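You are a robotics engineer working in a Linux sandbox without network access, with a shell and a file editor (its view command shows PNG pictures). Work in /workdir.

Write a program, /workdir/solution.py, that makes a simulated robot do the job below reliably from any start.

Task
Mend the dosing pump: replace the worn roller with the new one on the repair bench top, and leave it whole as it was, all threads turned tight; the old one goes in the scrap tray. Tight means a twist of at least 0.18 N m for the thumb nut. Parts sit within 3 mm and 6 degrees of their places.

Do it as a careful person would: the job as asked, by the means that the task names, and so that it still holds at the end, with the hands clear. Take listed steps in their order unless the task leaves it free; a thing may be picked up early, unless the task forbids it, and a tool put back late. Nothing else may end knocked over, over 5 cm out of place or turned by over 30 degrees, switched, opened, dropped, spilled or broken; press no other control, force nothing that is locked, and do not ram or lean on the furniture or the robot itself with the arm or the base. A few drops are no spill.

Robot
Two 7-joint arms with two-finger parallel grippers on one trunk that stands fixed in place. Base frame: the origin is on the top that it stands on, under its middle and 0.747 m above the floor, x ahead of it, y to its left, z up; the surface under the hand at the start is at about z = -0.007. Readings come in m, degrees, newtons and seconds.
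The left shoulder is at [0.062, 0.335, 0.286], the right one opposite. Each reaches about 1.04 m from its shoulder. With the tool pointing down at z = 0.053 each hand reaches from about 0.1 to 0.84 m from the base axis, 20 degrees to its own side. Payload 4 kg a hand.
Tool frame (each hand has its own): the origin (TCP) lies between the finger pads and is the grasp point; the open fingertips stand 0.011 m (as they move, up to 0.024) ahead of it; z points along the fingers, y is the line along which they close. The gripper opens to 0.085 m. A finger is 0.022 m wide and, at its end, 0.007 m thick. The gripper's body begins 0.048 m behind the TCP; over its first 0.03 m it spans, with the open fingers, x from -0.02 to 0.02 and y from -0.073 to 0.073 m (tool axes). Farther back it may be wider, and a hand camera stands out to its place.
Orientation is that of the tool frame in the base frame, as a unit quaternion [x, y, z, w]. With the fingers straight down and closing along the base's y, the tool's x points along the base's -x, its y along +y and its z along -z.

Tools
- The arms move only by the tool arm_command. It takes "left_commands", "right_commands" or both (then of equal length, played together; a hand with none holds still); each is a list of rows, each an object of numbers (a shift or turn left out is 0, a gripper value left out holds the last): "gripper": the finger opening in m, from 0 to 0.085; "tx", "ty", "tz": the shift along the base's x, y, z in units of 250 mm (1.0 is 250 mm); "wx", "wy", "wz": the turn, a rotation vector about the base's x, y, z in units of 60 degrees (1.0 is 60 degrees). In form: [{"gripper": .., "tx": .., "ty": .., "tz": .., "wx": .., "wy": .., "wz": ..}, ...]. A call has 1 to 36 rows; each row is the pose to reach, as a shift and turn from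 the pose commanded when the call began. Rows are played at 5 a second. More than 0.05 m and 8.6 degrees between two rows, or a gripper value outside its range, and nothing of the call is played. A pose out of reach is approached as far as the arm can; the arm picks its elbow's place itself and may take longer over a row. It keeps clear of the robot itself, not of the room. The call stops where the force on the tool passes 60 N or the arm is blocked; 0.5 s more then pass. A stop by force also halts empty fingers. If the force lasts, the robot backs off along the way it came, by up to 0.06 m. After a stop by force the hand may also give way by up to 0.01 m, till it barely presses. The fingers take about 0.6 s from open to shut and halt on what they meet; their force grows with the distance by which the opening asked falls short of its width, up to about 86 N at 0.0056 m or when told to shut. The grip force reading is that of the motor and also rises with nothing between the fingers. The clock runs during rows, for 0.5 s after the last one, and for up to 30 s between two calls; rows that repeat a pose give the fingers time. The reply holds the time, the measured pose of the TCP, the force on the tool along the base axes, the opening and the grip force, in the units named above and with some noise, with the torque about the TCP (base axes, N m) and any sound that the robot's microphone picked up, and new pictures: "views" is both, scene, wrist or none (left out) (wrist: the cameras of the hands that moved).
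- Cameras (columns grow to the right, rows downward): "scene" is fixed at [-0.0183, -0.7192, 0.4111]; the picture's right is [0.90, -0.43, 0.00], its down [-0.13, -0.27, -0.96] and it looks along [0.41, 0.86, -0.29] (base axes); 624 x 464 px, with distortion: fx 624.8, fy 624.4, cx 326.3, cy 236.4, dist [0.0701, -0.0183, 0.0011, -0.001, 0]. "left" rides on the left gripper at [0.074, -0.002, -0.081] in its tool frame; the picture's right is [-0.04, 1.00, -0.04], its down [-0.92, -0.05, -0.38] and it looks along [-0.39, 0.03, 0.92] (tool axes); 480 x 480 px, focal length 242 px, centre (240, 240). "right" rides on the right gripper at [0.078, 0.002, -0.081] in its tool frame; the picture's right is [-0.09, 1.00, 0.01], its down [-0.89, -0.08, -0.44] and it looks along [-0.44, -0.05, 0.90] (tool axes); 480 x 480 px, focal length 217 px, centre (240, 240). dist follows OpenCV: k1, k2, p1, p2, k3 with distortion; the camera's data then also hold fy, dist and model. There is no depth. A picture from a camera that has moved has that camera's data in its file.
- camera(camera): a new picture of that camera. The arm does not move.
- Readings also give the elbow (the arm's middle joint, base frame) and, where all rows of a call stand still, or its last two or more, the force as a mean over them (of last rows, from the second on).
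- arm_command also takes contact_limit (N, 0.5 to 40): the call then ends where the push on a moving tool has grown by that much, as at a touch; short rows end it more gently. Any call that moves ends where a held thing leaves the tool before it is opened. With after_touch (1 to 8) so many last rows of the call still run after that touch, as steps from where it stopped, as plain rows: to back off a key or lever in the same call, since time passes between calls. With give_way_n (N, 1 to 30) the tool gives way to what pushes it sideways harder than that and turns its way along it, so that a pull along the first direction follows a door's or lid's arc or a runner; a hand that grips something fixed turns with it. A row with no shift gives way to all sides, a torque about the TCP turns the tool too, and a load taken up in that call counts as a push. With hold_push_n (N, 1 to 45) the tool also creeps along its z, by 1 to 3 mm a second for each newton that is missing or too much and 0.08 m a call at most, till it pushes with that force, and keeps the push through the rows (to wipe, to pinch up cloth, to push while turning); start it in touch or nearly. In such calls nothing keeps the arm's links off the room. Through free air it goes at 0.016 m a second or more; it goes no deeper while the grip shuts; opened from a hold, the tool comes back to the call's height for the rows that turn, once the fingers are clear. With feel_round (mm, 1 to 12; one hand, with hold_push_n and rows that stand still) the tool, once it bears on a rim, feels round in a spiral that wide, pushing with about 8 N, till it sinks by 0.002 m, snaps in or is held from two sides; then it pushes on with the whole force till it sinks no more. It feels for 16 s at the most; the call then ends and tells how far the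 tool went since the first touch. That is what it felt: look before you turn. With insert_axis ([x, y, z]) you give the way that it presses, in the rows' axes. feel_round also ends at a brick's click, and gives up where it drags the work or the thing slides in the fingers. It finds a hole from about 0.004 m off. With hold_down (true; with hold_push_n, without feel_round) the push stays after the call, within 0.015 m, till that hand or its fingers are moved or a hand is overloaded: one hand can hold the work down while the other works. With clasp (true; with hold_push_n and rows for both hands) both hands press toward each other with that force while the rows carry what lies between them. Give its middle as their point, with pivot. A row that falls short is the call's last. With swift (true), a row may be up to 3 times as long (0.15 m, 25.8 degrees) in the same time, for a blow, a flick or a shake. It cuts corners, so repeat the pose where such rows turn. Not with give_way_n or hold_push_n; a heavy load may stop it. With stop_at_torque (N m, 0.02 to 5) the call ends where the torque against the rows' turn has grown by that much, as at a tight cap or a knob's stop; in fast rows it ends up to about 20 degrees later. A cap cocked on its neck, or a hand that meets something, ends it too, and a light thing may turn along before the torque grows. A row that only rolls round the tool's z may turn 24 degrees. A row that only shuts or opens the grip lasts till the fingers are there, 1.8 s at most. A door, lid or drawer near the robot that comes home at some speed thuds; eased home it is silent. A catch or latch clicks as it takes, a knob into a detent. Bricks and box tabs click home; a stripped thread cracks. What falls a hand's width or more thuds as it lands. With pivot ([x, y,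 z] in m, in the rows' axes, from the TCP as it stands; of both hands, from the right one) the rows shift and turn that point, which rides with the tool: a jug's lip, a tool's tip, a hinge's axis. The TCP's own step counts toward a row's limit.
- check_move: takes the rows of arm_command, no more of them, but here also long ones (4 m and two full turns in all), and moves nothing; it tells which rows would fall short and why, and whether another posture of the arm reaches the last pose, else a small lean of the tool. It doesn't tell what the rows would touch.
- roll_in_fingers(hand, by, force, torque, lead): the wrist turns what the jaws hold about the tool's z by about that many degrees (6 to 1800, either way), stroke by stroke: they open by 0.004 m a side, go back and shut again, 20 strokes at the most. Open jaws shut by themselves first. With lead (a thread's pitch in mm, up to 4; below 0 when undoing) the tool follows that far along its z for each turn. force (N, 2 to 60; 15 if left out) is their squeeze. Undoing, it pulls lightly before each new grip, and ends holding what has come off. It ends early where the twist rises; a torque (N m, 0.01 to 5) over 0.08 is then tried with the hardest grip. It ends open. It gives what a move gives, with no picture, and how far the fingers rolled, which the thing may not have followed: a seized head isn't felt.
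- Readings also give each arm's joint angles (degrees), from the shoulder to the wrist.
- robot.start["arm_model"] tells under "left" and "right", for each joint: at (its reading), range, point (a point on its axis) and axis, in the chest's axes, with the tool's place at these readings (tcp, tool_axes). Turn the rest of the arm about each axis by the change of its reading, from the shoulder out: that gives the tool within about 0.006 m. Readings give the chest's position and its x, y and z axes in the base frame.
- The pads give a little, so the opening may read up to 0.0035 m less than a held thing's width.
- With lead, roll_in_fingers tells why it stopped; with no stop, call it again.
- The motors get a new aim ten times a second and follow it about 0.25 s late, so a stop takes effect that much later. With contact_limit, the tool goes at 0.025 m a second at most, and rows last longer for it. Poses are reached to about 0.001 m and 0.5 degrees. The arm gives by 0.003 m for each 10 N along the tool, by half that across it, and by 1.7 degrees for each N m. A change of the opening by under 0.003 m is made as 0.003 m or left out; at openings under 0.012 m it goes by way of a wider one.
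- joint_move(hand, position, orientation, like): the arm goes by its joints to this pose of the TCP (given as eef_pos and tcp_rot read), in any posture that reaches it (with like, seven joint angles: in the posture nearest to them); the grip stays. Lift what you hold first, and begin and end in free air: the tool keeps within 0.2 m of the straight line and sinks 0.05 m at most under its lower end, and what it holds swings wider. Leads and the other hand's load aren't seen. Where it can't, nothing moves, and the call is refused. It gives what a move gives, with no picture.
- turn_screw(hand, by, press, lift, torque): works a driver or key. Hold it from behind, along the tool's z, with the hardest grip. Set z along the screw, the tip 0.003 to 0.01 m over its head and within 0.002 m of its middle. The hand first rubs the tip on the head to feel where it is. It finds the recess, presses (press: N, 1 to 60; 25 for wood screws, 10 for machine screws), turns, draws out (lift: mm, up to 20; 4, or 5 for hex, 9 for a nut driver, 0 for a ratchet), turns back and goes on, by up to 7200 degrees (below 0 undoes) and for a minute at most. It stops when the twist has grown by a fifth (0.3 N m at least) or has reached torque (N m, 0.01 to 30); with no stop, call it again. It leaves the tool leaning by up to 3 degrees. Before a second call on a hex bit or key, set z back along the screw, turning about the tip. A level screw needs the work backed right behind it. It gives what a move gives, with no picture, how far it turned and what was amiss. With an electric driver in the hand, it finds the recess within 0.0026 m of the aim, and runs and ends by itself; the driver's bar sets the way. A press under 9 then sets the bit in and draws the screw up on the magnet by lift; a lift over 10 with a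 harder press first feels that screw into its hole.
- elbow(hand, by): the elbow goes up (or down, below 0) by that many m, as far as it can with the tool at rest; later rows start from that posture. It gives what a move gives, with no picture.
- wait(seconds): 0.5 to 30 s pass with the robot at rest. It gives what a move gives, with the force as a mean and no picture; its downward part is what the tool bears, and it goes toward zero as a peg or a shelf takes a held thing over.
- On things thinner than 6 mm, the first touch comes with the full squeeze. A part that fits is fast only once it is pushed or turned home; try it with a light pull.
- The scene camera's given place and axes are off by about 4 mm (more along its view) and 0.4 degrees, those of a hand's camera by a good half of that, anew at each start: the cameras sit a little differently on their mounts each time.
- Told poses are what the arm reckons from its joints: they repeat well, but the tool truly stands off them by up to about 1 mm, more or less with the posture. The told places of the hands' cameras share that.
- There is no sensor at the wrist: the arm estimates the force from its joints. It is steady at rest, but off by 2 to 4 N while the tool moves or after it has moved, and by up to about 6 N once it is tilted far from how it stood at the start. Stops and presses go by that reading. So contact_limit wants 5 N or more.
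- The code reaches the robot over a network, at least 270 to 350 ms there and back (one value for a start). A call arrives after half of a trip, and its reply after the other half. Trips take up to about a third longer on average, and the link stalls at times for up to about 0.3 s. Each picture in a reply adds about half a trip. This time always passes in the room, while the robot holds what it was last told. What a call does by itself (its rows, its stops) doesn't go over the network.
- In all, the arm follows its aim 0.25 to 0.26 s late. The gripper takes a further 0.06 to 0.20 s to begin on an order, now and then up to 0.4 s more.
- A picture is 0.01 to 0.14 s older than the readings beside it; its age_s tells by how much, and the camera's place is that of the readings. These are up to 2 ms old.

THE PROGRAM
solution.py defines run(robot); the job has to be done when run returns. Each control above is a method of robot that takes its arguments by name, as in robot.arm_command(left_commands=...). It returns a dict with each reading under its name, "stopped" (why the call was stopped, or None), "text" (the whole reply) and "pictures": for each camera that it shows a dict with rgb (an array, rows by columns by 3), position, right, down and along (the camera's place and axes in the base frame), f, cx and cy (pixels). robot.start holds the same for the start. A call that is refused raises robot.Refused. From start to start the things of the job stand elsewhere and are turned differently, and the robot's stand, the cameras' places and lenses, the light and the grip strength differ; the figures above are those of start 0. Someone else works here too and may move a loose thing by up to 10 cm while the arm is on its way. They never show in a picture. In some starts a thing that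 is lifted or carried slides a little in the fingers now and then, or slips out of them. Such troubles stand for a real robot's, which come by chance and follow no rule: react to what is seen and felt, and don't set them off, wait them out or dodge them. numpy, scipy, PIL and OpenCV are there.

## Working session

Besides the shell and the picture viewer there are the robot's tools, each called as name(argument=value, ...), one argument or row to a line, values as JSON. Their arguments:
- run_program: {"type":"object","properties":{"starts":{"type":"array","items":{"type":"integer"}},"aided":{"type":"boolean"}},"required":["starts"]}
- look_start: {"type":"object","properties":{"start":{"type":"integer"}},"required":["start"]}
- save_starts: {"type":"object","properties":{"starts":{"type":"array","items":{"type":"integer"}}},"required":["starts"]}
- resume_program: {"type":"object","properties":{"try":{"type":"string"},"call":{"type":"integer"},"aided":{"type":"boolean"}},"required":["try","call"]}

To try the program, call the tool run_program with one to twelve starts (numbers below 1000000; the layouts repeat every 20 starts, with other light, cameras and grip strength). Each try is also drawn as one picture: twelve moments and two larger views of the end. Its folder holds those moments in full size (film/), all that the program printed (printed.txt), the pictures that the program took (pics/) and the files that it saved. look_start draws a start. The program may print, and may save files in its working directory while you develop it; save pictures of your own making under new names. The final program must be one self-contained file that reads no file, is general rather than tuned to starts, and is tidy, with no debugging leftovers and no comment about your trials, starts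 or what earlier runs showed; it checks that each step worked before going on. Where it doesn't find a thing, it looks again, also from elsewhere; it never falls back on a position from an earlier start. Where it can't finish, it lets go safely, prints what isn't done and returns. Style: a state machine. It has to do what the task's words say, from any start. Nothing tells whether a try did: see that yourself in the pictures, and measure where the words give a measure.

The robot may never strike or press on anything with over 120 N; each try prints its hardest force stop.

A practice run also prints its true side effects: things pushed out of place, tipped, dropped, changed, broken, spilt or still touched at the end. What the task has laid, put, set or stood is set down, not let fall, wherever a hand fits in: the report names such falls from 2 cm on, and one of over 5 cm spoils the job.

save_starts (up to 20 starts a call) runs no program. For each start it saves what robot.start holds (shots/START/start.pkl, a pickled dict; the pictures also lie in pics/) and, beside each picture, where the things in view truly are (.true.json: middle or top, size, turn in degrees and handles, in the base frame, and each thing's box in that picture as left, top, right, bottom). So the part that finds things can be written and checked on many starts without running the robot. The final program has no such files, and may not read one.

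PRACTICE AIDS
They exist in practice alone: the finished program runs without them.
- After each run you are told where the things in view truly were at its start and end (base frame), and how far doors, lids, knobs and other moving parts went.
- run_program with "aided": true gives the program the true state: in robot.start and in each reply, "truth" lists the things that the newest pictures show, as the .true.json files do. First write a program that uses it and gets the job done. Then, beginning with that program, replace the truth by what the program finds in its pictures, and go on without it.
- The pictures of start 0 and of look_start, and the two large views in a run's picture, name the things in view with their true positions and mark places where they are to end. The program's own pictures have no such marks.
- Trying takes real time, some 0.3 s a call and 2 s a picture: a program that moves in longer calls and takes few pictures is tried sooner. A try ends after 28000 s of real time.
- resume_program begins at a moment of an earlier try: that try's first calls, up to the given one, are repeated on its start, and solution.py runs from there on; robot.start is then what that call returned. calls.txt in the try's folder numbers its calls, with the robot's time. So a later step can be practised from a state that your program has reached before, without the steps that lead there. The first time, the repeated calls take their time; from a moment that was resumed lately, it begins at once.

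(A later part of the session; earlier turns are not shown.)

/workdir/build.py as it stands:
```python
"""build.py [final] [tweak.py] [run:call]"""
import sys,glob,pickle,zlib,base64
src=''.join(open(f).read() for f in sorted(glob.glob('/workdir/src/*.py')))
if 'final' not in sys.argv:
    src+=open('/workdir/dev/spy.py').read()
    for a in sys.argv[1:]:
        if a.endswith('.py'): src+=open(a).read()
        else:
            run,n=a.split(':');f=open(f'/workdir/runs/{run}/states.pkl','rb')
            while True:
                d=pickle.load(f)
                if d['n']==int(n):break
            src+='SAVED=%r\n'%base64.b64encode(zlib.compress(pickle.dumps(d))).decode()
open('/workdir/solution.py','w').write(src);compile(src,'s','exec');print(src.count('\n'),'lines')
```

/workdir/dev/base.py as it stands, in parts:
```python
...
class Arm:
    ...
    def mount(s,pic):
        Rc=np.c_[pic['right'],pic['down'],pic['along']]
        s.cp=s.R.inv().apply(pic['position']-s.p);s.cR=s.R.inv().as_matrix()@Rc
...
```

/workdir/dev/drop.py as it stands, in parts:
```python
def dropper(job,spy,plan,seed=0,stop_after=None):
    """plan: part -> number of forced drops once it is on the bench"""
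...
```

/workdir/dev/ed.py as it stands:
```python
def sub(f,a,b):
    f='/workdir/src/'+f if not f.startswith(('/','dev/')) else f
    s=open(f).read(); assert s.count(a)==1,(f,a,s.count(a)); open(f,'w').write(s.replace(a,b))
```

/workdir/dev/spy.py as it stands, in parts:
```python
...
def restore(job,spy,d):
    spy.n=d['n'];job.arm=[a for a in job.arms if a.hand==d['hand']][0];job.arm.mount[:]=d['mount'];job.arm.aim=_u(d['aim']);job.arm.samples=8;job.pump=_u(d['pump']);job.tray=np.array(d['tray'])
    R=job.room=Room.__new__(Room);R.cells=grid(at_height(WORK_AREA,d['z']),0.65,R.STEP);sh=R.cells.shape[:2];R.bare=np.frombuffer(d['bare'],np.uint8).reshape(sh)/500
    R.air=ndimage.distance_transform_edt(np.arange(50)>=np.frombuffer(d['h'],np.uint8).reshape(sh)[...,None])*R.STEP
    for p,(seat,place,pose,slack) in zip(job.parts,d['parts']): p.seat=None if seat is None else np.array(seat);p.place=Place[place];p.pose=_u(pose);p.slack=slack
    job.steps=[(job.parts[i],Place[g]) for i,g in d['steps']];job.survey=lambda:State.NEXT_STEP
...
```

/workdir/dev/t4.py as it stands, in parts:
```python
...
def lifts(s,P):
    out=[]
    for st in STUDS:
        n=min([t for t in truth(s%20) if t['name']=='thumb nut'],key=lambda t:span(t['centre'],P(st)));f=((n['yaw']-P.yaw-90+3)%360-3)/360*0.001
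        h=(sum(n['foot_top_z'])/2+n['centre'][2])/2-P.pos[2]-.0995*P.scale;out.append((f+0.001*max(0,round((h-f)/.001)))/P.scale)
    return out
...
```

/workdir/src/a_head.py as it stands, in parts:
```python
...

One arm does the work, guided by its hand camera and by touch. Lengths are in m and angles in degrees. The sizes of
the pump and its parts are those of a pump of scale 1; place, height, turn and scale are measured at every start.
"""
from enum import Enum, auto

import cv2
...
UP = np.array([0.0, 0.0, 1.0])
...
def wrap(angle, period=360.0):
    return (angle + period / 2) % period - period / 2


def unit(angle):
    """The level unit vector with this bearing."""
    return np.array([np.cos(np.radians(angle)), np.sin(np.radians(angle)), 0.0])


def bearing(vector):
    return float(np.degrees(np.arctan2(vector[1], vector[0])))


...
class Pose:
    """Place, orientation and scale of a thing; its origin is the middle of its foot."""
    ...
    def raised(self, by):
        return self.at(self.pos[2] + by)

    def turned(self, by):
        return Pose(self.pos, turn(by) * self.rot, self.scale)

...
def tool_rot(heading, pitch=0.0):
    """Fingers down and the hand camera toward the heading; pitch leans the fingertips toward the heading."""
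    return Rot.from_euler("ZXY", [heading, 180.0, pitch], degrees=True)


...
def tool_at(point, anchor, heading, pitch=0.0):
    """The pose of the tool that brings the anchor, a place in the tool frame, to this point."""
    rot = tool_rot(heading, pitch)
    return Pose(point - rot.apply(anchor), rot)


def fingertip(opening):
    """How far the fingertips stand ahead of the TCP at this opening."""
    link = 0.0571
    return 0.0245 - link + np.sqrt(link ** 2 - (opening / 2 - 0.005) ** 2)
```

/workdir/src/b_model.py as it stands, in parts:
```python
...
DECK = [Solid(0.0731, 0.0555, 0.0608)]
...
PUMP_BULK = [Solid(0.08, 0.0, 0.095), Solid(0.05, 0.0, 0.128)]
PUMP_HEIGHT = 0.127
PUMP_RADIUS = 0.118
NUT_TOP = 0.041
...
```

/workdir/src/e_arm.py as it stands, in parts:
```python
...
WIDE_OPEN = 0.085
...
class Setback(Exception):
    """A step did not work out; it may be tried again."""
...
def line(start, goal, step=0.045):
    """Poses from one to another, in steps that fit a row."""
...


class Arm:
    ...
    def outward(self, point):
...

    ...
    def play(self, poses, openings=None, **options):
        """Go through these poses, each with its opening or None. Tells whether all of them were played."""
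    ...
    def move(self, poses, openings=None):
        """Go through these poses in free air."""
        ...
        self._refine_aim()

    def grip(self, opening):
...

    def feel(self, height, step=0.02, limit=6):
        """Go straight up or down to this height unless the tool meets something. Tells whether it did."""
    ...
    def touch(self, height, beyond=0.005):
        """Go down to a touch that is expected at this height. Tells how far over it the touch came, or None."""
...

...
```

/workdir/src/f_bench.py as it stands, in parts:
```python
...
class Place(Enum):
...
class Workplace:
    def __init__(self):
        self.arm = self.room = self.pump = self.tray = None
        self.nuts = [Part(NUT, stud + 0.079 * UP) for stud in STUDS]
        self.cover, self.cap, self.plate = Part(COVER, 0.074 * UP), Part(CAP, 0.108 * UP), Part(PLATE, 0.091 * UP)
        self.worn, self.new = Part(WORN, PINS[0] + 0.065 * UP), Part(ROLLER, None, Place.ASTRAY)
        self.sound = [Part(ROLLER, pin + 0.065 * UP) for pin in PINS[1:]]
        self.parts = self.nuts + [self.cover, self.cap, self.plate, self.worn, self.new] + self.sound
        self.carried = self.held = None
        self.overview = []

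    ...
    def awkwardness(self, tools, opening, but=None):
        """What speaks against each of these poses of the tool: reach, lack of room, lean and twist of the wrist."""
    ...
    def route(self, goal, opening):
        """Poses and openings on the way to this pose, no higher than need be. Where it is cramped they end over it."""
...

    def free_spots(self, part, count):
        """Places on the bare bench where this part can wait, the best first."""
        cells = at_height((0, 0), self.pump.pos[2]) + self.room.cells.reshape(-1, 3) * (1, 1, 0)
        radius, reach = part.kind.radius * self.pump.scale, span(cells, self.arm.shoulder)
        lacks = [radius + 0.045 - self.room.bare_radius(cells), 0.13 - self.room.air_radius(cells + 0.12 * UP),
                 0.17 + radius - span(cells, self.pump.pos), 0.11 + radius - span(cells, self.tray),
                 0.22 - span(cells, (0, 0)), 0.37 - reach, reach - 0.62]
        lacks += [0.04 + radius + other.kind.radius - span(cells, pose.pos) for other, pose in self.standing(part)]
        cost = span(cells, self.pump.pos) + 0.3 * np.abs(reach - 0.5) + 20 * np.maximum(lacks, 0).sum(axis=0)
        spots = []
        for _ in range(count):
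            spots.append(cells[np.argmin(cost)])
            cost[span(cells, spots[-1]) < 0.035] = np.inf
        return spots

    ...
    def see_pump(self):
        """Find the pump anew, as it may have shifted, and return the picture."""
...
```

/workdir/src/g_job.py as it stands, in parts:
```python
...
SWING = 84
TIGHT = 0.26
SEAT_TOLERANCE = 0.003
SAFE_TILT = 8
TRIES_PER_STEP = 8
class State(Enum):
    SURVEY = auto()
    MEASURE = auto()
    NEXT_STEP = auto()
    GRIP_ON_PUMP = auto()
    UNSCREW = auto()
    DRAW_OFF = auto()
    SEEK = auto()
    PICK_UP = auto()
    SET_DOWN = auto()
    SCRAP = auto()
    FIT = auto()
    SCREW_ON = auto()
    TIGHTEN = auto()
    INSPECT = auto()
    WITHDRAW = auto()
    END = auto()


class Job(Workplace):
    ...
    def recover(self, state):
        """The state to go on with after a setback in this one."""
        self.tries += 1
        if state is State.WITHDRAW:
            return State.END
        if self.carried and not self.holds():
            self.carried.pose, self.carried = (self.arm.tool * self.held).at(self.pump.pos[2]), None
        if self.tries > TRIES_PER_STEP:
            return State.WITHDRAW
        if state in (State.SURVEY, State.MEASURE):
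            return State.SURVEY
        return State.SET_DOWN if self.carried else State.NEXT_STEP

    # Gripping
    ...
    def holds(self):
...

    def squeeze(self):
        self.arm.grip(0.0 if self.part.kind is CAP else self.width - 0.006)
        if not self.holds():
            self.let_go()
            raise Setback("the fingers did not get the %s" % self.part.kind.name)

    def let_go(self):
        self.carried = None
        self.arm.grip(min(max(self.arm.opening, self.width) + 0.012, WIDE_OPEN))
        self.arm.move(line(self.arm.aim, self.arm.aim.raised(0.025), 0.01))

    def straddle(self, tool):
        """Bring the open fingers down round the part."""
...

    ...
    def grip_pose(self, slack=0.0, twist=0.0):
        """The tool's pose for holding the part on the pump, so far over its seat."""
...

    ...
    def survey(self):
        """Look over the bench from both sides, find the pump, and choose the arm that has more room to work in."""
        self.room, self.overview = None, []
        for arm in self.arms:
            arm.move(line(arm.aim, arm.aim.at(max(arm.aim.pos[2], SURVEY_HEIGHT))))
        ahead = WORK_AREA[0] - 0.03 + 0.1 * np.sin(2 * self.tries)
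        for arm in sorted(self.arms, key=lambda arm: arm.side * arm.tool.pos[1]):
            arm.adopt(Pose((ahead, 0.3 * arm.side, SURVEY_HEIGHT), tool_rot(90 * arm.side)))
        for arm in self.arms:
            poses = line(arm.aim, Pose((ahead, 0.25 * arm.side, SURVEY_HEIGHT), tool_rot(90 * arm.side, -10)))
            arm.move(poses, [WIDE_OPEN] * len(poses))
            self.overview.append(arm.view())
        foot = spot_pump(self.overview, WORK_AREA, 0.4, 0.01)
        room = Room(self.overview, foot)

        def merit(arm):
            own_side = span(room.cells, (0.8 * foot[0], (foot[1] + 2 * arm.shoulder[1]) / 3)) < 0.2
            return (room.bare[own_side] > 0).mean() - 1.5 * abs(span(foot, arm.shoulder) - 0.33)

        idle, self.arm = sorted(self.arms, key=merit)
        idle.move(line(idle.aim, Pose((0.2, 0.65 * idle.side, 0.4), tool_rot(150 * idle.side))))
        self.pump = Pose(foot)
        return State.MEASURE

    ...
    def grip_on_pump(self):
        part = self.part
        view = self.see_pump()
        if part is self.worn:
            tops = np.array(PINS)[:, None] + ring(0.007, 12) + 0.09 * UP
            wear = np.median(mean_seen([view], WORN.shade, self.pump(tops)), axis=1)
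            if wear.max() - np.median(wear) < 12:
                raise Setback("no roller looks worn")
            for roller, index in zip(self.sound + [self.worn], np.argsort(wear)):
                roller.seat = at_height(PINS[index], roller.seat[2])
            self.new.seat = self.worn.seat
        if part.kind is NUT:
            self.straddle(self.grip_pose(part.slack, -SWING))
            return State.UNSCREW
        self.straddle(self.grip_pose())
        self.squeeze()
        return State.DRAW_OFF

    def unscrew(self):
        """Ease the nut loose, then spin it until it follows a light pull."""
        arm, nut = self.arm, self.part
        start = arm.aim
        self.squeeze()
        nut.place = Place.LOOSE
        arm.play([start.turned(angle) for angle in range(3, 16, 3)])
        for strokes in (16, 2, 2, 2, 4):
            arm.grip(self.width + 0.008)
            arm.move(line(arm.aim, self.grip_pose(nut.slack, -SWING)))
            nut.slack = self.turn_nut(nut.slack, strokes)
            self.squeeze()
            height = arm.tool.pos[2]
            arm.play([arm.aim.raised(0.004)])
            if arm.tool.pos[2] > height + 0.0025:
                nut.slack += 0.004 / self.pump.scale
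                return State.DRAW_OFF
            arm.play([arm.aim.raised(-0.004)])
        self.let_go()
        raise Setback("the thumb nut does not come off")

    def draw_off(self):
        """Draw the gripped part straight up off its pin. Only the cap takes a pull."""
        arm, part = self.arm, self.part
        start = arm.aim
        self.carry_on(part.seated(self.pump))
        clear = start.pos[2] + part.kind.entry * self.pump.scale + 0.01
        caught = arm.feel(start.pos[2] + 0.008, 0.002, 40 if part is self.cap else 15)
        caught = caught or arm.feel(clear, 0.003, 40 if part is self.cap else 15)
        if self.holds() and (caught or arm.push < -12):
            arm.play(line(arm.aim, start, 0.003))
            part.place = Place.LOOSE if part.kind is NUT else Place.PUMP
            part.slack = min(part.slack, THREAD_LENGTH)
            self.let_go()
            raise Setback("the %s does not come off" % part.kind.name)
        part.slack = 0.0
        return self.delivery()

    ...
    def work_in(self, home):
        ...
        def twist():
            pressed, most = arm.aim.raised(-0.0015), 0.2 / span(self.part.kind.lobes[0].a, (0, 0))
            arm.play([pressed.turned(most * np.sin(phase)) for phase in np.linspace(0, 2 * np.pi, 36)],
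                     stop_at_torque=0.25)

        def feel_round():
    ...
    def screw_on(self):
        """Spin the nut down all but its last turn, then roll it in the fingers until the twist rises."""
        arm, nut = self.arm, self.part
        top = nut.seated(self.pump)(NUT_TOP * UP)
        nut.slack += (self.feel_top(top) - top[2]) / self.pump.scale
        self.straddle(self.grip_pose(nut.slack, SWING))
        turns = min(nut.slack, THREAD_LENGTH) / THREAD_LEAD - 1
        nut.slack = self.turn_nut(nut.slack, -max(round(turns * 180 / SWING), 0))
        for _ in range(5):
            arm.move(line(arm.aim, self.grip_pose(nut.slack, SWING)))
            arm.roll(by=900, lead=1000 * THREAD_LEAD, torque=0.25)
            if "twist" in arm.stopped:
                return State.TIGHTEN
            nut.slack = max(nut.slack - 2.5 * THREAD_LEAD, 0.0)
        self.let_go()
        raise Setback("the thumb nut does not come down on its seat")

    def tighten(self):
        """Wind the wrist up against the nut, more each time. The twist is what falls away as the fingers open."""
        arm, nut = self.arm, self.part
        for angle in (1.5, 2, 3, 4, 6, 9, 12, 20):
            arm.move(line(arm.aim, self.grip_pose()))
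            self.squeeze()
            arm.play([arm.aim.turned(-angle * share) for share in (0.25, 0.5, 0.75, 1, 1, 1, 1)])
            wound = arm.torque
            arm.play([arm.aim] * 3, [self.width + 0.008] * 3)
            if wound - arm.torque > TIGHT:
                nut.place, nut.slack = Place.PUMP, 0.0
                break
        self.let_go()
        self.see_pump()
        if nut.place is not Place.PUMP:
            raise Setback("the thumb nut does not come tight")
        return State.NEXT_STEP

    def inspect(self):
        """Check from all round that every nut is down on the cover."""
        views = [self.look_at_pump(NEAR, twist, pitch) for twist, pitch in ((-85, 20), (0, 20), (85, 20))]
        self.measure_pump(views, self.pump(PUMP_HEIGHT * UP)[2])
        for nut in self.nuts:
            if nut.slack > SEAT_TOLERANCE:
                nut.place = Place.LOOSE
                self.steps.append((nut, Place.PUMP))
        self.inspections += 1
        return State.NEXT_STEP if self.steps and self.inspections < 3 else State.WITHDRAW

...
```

```bash
cd /workdir && cat > /tmp/e.py <<'EOF'
exec(open('/workdir/dev/ed.py').read())
sub('a_head.py','''from enum import Enum, auto
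''','''from copy import copy
from enum import Enum, auto
''')
sub('a_head.py','''One arm does the work, guided by its hand camera and by touch. Lengths are in m and angles in degrees. The sizes of
the pump and its parts are those of a pump of scale 1; place, height, turn and scale are measured at every start.''',
'''One arm does the work, guided by its hand camera and by touch; the other holds the pump down where need be. Lengths are
in m and angles in degrees. The sizes of the pump and its parts are those of a pump of scale 1; its place, height, turn
and scale are measured before the work begins.''')
sub('f_bench.py','''        self.arm = self.room =''','''        self.arm = self.helper = self.room =''')
sub('f_bench.py','''    def free_spots(self''','''    def way_to_deck(self):
        """The helper's way to a pose just over a corner of the pump, in which it leans away from the working hand."""
        other = copy(self)
        other.arm = helper = self.helper
        choices = [(tool_at(self.pump(spot), (0.011, 0, fingertip(0)), self.pump.yaw + bearing(spot) + skew, -35), skew)
                   for spot in PRESS_SPOTS for skew in range(-40, 41, 10)]
        tools, skews = zip(*[(tool, skew) for tool, skew in choices
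                             if helper.side * wrap(tool.yaw - helper.outward(tool.pos)) > 75])
        tool = tools[np.argmin(other.awkwardness([tool.raised(0.004) for tool in tools], 0) + np.square(skews) / 400)]
        way, _ = other.route(Pose(tool((0, 0, -0.12)), tool.rot), 0.0)
        return [helper.aim] + way + line(way[-1], tool.raised(0.012), 0.02)

    def free_spots(self''')
sub('b_model.py','''PUMP_HEIGHT = 0.127
''','''PRESS_SPOTS = [0.066 * unit(angle) + DECK[0].high * UP for angle in (40, 135, -135, -40)]
PUMP_HEIGHT = 0.127
''')
sub('g_job.py','''        idle, self.arm = sorted(self.arms, key=merit)
        idle.move(line(idle.aim, Pose((0.2, 0.65 * idle.side, 0.4), tool_rot(150 * idle.side))))
''','''        self.helper, self.arm = sorted(self.arms, key=merit)
        side = self.helper.side
        self.helper.move(line(self.helper.aim, Pose((0.2, 0.65 * side, 0.4), tool_rot(150 * side))))
''')
sub('g_job.py','''    UNSCREW = auto()
''','''    UNSCREW = auto()
    UNSNAP = auto()
    HOLD_DOWN = auto()
''')
sub('g_job.py','''        self.straddle(self.grip_pose())
        self.squeeze()
        return State.DRAW_OFF
''','''        self.straddle(self.grip_pose(twist=80 * self.arm.side * (part is self.cap)))
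        self.squeeze()
        return State.UNSNAP if part is self.cap else State.DRAW_OFF
''')
sub('g_job.py','''    def draw_off(self):
        """Draw the gripped part straight up off its pin. Only the cap takes a pull."""
''','''    def unsnap(self):
        return State.DRAW_OFF if self.pull() else State.HOLD_DOWN

    def hold_down(self):
        """The cap holds faster than the pump is heavy, so pull it while the other hand presses on the deck."""
        helper, way = self.helper, self.way_to_deck()
        try:
            helper.move(way, [0.0] * len(way))
            touched = helper.touch(way[-1].pos[2] - 0.012, beyond=0.008) is not None
            for _ in range(8):
                if touched and helper.push < HOLDING_FORCE:
                    helper.play([Pose(helper.aim.pos + 0.0012 * (helper.aim.axis - UP), helper.aim.rot)])
            if touched and self.pull():
                return State.DRAW_OFF
        finally:
            nearest = np.argmin([np.linalg.norm(pose.pos - helper.aim.pos) for pose in way])
            helper.play(line(helper.aim, way[nearest], 0.006) + way[:nearest][::-1])
        raise Setback("the shaft cap does not come off")

    def pull(self):
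        """Pull on the cap harder and harder, until it comes free or the pump lifts. Tells whether it came free."""
        arm, start, height = self.arm, self.arm.aim, self.arm.tool.pos[2]
        while arm.tool.pos[2] < height + 0.003 and arm.push > -45:
            if not arm.play(line(arm.aim, arm.aim.raised(0.004), 0.002)):
                break
        if arm.push < -7:
            arm.play(line(arm.aim, start, 0.002))
            return False
        self.cap.slack = (arm.aim.pos[2] - start.pos[2]) / self.pump.scale
        return True

    def draw_off(self):
        """Draw the gripped part straight up off its pin, unless it catches."""
''')
sub('g_job.py','''        caught = arm.feel(start.pos[2] + 0.008, 0.002, 40 if part is self.cap else 15)
        caught = caught or arm.feel(clear, 0.003, 40 if part is self.cap else 15)
''','''        caught = arm.feel(start.pos[2] + 0.008, 0.002, 15) or arm.feel(clear, 0.003, 15)
''')
sub('g_job.py','''            self.let_go()
            raise Setback("the %s does not come off" % part.kind.name)''','''            self.carried = None
            raise Setback("the %s does not come off" % part.kind.name)''')
sub('g_job.py','''        self.let_go()
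        raise Setback("the thumb nut does not come off")''','''        raise Setback("the thumb nut does not come off")''')
sub('g_job.py','''        self.let_go()
        raise Setback("the thumb nut does not come down on its seat")''','''        raise Setback("the thumb nut does not come down on its seat")''')
sub('g_job.py','''        if not self.holds():
            self.let_go()
            raise Setback("the fingers did not get''','''        if not self.holds():
            raise Setback("the fingers did not get''')
sub('g_job.py','''        if self.tries > TRIES_PER_STEP:
            return State.WITHDRAW
        if state in (State.SURVEY, State.MEASURE):
            return State.SURVEY
        return State.SET_DOWN if self.carried else State.NEXT_STEP
''','''        if state in HANDS_ON and not self.carried:
            return State.BACK_OFF
        if self.tries > TRIES_PER_STEP:
            return State.WITHDRAW
        if state in (State.SURVEY, State.MEASURE):
            return State.SURVEY
        return State.SET_DOWN if self.carried else State.NEXT_STEP
''')
sub('g_job.py','''    INSPECT = auto()
    WITHDRAW = auto()
    END = auto()
''','''    BACK_OFF = auto()
    INSPECT = auto()
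    WITHDRAW = auto()
    END = auto()


# The states in which the fingers may be round a part that the hand does not carry.
HANDS_ON = (State.GRIP_ON_PUMP, State.UNSCREW, State.UNSNAP, State.HOLD_DOWN, State.DRAW_OFF, State.PICK_UP,
            State.SCREW_ON, State.TIGHTEN)
''')
sub('g_job.py','''    def inspect(self):''','''    def back_off(self):
        self.let_go()
        return State.WITHDRAW if self.tries > TRIES_PER_STEP else State.NEXT_STEP

    def inspect(self):''')
sub('g_job.py','''TIGHT = 0.26
''','''TIGHT = 0.3
HOLDING_FORCE = 30
''')
sub('g_job.py','torque=0.25)\n            if "twist"','torque=TIGHT)\n            if "twist"')
s=open('/workdir/src/g_job.py').read()
a=s.index('    def tighten(self):');b=s.index('    def back_off')
s=s[:a]+'''    def tighten(self):
        """Prove the nut tight with a new grip: the twist must grow by more than is asked, as its reading is noisy."""
        arm, nut = self.arm, self.part
        for _ in range(3):
            arm.move(line(arm.aim, self.grip_pose()))
            arm.grip(0.0)
            arm.play([arm.aim.turned(-angle) for angle in range(2, 22, 2)], stop_at_torque=TIGHT)
            if "torque" in arm.stopped and self.holds():
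                nut.place, nut.slack = Place.PUMP, 0.0
                self.let_go()
                self.see_pump()
                return State.NEXT_STEP
            arm.grip(self.width + 0.008)
        raise Setback("the thumb nut does not come tight")

'''+s[b:]
open('/workdir/src/g_job.py','w').write(s)
sub('dev/spy.py',"job.arm.mount[:]=d['mount']","job.helper=[a for a in job.arms if a is not job.arm][0];job.arm.mount[:]=d['mount']")
EOF
python3 /tmp/e.py; grep "# NEXT_STEP cover" runs/017_start42/log.txt; python3 build.py 017_start42:132
```

```text
# NEXT_STEP cover call 132 real 685
1601 lines
```

```bash
cd /workdir && cat > /tmp/e.py <<'EOF'
exec(open('/workdir/dev/ed.py').read())
sub('g_job.py','min(max(self.arm.opening, self.width) + 0.012, WIDE_OPEN)','min(max(self.arm.opening + 0.004, self.width + 0.012), WIDE_OPEN)')
EOF
python3 /tmp/e.py; cat > dev/tw.py <<'EOF'
def tweak(job,spy):
    job.steps=job.steps[:2];job.inspect=lambda:State.WITHDRAW
EOF
python3 build.py dev/tw.py 017_start42:132
```

```text
1603 lines
```

resume_program(
  try="017_start42",
  call=132,
  aided=true,
)

```text
start 42: the program ran to its end; ended at 591 s after 33 calls; force stops 0; side effects: none; picture: runs/020_start42/film.png
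truly, at the start (base frame, m): roller middle [0.16, 0.061, 0.008], turned -162.0 degrees; roller middle [0.382, -0.039, 0.078], turned 160.0 degrees; roller middle [0.427, -0.055, 0.078], turned 160.0 degrees; rotor plate middle [0.411, -0.028, 0.1], turned 160.0 degrees; pump cover middle [0.405, -0.046, 0.101], turned 160.0 degrees; shaft cap middle [0.409, -0.034, 0.117], turned 160.0 degrees; thumb nut middle [0.386, -0.098, 0.1], turned 160.0 degrees; thumb nut middle [0.476, -0.022, 0.1], turned 160.0 degrees; thumb nut middle [0.366, 0.018, 0.102], turned -27.0 degrees; worn roller middle [0.418, -0.008, 0.078], turned 160.0 degrees; head scrap top [0.656, -0.007, -0.002], turned -139.0 degrees; leaflet middle [0.406, -0.31, 0.129], turned 176.0 degrees; pump body middle [0.41, -0.033, 0.056], turned 160.0 degrees; scrap tray middle [0.656, -0.007, 0.008], turned -139.0 degrees
truly, at the end (base frame, m): roller middle [0.16, 0.061, 0.008], turned -162.0 degrees; roller middle [0.381, -0.038, 0.078], turned 160.0 degrees; roller middle [0.425, -0.055, 0.078], turned 160.0 degrees; rotor plate middle [0.41, -0.027, 0.1], turned 160.0 degrees; pump cover middle [0.664, 0.187, 0.023], turned -166.0 degrees; shaft cap middle [0.22, 0.0, 0.001], turned 67.0 degrees; thumb nut middle [0.52, 0.139, 0.016], turned 98.0 degrees; thumb nut middle [0.411, 0.18, 0.016], turned 94.0 degrees; thumb nut middle [0.21, -0.09, 0.016], turned -148.0 degrees; worn roller middle [0.417, -0.008, 0.078], turned 160.0 degrees; head scrap top [0.656, -0.007, -0.002], turned -139.0 degrees; pump body middle [0.408, -0.032, 0.056], turned 160.0 degrees; leaflet middle [0.372, -0.64, 0.129], turned 11.0 degrees; brass piston middle [0.158, -0.859, 0.018], turned -3.0 degrees
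The pump is mended and the worn roller is scrapped.
```

```bash
cd /workdir && cut -c1-200 runs/020_start42/log.txt
```

```text
# NEXT_STEP  call 132 real 715
# GRIP_ON_PUMP shaft cap call 132 real 715
  133 travel<look 13 t519 [377.2 -1.8 188.4] h-46.8 p-0 w84.8 g0 F[-1 -1 -1] T-0.01 q35,28,-17,94,9,60,-8 e4 
  134 PIC left
 = pump [407.7 -34.3 -6.3] y160.18 s1.0698 [0.0 0.0 0.0] [0.4 -1.6 0.6] | true [408.0 -33.0] y160.0 t0 z[-0.006, 0.119]
  135 travel<straddle 13 t524 [408.3 -34.0 161.1] h33.1 p-0 w32.5 g0 F[1 -0 -1] T0.09 q49,34,4,87,-3,59,-76 e-1 
  136 feel<straddle<grip_on_pump 2 t526 [408.4 -34.1 136.7] h33.1 p-0 w32.5 g0 F[0 -0 -0] T0.10 q49,36,4,89,-3,55,-76 e-1 
  137 grip<squeeze<grip_on_pump 1 t528 [407.4 -34.6 136.5] h33.0 p-0 w17.5 g58 F[-0 -1 -1] T0.07 q49,36,4,89,-3,55,-76 e-1 
# UNSNAP shaft cap call 137 real 724
  138 pull<unsnap 3 t529 [407.4 -34.6 136.5] h33.0 p-0 w17.5 g58 F[-0 -4 -9] T0.06 q49,36,4,89,-4,55,-76 e-1 
  139 pull<unsnap 3 t531 [407.9 -34.4 139.1] h33.1 p-0 w17.5 g58 F[0 -0 -18] T0.23 q49,36,4,89,-3,56,-76 e-1 
  140 pull<unsnap 3 t532 [406.8 -33.7 146.7] h33.0 p-0 w17.5 g58 F[-2 0 -17] T-0.12 q49,35,4,88,-3,57,-76 e-1 
  141 pull<unsnap 7 t534 [407.2 -33.7 136.6] h33.0 p-0 w17.5 g58 F[-0 1 -16] T0.02 q49,36,4,89,-4,55,-76 e-1 
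# HOLD_DOWN shaft cap call 141 real 740
  142 hold_down 33 t544 [439.2 -102.4 97.5] h-54.8 p-35 w0.0 g46 F[2 -0 1] T0.20 q8,43,-4,97,-34,61,-43 e-12 
  143 feel<touch<hold_down 1 t545 [439.4 -102.3 91.8] h-54.8 p-35 w0.0 g46 F[2 1 2] T0.38 q7,44,-4,97,-34,60,-42 e-12 
  144 feel<touch<hold_down 12 t547 [439.5 -102.7 85.5] h-54.8 p-35 w0.0 g47 F[2 1 2] T0.43 q7,45,-4,97,-34,59,-42 e-12 TOUCH9
  145 hold_down 1 t548 [439.5 -102.7 85.5] h-54.8 p-35 w0.0 g48 F[1 -1 6] T0.45 q7,44,-4,97,-34,59,-42 e-12 
  146 hold_down 1 t550 [439.5 -102.6 85.5] h-54.8 p-35 w0.0 g48 F[1 -3 11] T0.43 q7,44,-4,97,-34,59,-42 e-12 
  147 hold_down 1 t550 [439.5 -102.7 85.5] h-54.8 p-35 w0.0 g48 F[0 -4 15] T0.42 q7,44,-4,97,-34,59,-42 e-12 
  148 hold_down 1 t552 [439.4 -102.7 85.5] h-54.7 p-35 w0.0 g48 F[1 -5 21] T0.44 q7,44,-4,98,-34,59,-42 e-12 
  149 hold_down 1 t553 [439.4 -102.6 85.4] h-54.7 p-35 w0.0 g48 F[0 -7 25] T0.44 q7,44,-4,98,-34,59,-42 e-12 
  150 hold_down 1 t554 [439.4 -102.6 85.4] h-54.7 p-35 w0.0 g48 F[-0 -9 30] T0.46 q7,44,-4,98,-34,59,-42 e-12 
  151 hold_down 1 t555 [439.4 -102.6 85.4] h-54.7 p-35 w0.0 g48 F[-1 -10 34] T0.45 q7,44,-4,98,-34,59,-42 e-12 
  152 pull<hold_down 3 t556 [407.2 -33.5 137.5] h33.0 p-0 w17.5 g58 F[2 -3 -20] T0.03 q49,36,4,89,-3,55,-76 e-1 
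  153 pull<hold_down 3 t558 [408.1 -33.8 150.9] h33.1 p-0 w17.5 g58 F[0 -1 -1] T0.27 q49,35,4,88,-3,57,-76 e-1  heard: pop
  154 hold_down 36 t567 [201.1 -650.2 368.0] h-149.9 p-0 w0.0 g46 F[-0 -1 -0] T0.00 q-32,5,38,91,-3,85,-79 e2 
  155 hold_down 1 t568 [201.0 -650.2 399.3] h-149.8 p-0 w0.0 g47 F[0 -1 -1] T0.05 q-32,5,38,86,-3,91,-79 e2 
# DRAW_OFF shaft cap call 155 real 826
  156 feel<draw_off 5 t570 [407.6 -33.2 157.7] h33.0 p-0 w17.5 g57 F[1 -1 -2] T0.22 q49,34,4,88,-3,58,-76 e-1 
  157 feel<draw_off 4 t571 [407.6 -34.0 164.0] h33.0 p-0 w17.5 g58 F[0 -1 -1] T0.25 q49,34,4,87,-3,59,-76 e-1 
# SET_DOWN shaft cap call 157 real 829
  158 travel<lay 24 t577 [219.4 0.7 49.2] h-65.0 p-0 w17.5 g58 F[2 -1 -0] T0.18 q52,34,-17,120,21,29,-19 e6 
  159 feel<touch<lay 2 t578 [219.5 0.3 27.2] h-64.8 p-0 w17.5 g58 F[1 -2 -0] T0.29 q53,37,-15,121,22,25,-21 e5 
  160 feel<touch<lay 16 t581 [220.1 0.8 21.8] h-64.9 p-0 w17.5 g58 F[0 -1 0] T0.18 q54,38,-14,121,23,24,-21 e5 TOUCH8
  161 grip<let_go<lay 1 t582 [220.1 0.8 21.8] h-64.9 p-0 w29.5 g0 F[0 -1 -0] T0.18 q54,38,-14,121,23,24,-21 e5 
  162 let_go<lay 3 t584 [219.7 0.6 47.5] h-64.9 p-0 w29.5 g0 F[-0 -0 -0] T0.17 q52,34,-17,120,21,28,-19 e6 
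  163 travel<look 5 t586 [200.8 41.5 128.4] h-64.8 p-0 w85.3 g0 F[1 -1 -1] T0.18 q45,20,-24,123,13,39,-13 e5 
  164 PIC left
 = part shaft cap True ASTRAY [220.3 -0.3 -6.4] y62.3 t0 ax-71 | true [220.0 0.0] y67.0 t0 z[-0.006, 0.009]
# NEXT_STEP shaft cap call 164 real 846
# WITHDRAW shaft cap call 164 real 846
  165 travel<withdraw 12 t591 [348.1 28.5 379.4] h-47.0 p-0 w85.3 g0 F[0 -1 -0] T0.19 q32,15,-20,76,5,90,-4 e3 
!! The pump is mended and the worn roller is scrapped.
```

```bash
cd /workdir && cat > /tmp/e.py <<'EOF'
exec(open('/workdir/dev/ed.py').read())
sub('g_job.py','if self.pull() else','if self.pull(0.002) else')
sub('g_job.py','and self.pull():','and self.pull(0.004):')
sub('g_job.py','''    def pull(self):
        """Pull on the cap harder and harder, until it comes free or the pump lifts. Tells whether it came free."""''','''    def pull(self, rise):
        """Pull on the cap harder and harder, until the hand rises so far. Tells whether the pump stayed behind."""''')
sub('g_job.py','height + 0.003 and arm.push > -45','height + rise and arm.push > -45')
sub('g_job.py','arm.aim.raised(0.004), 0.002)):\n                break\n        if arm.push < -7','arm.aim.raised(0.003), 0.002)):\n                break\n        if arm.push < -7')
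EOF
python3 /tmp/e.py; cat > dev/tw.py <<'EOF'
def tweak(job,spy):
    dropper(job,spy,{4:5,5:3},stop_after=5)
EOF
python3 build.py dev/drop.py dev/tw.py 017_start42:132
```

```text
1639 lines
```

resume_program(
  try="017_start42",
  call=132,
  aided=true,
)

```text
start 42: the simulator could not run this start; take another
```

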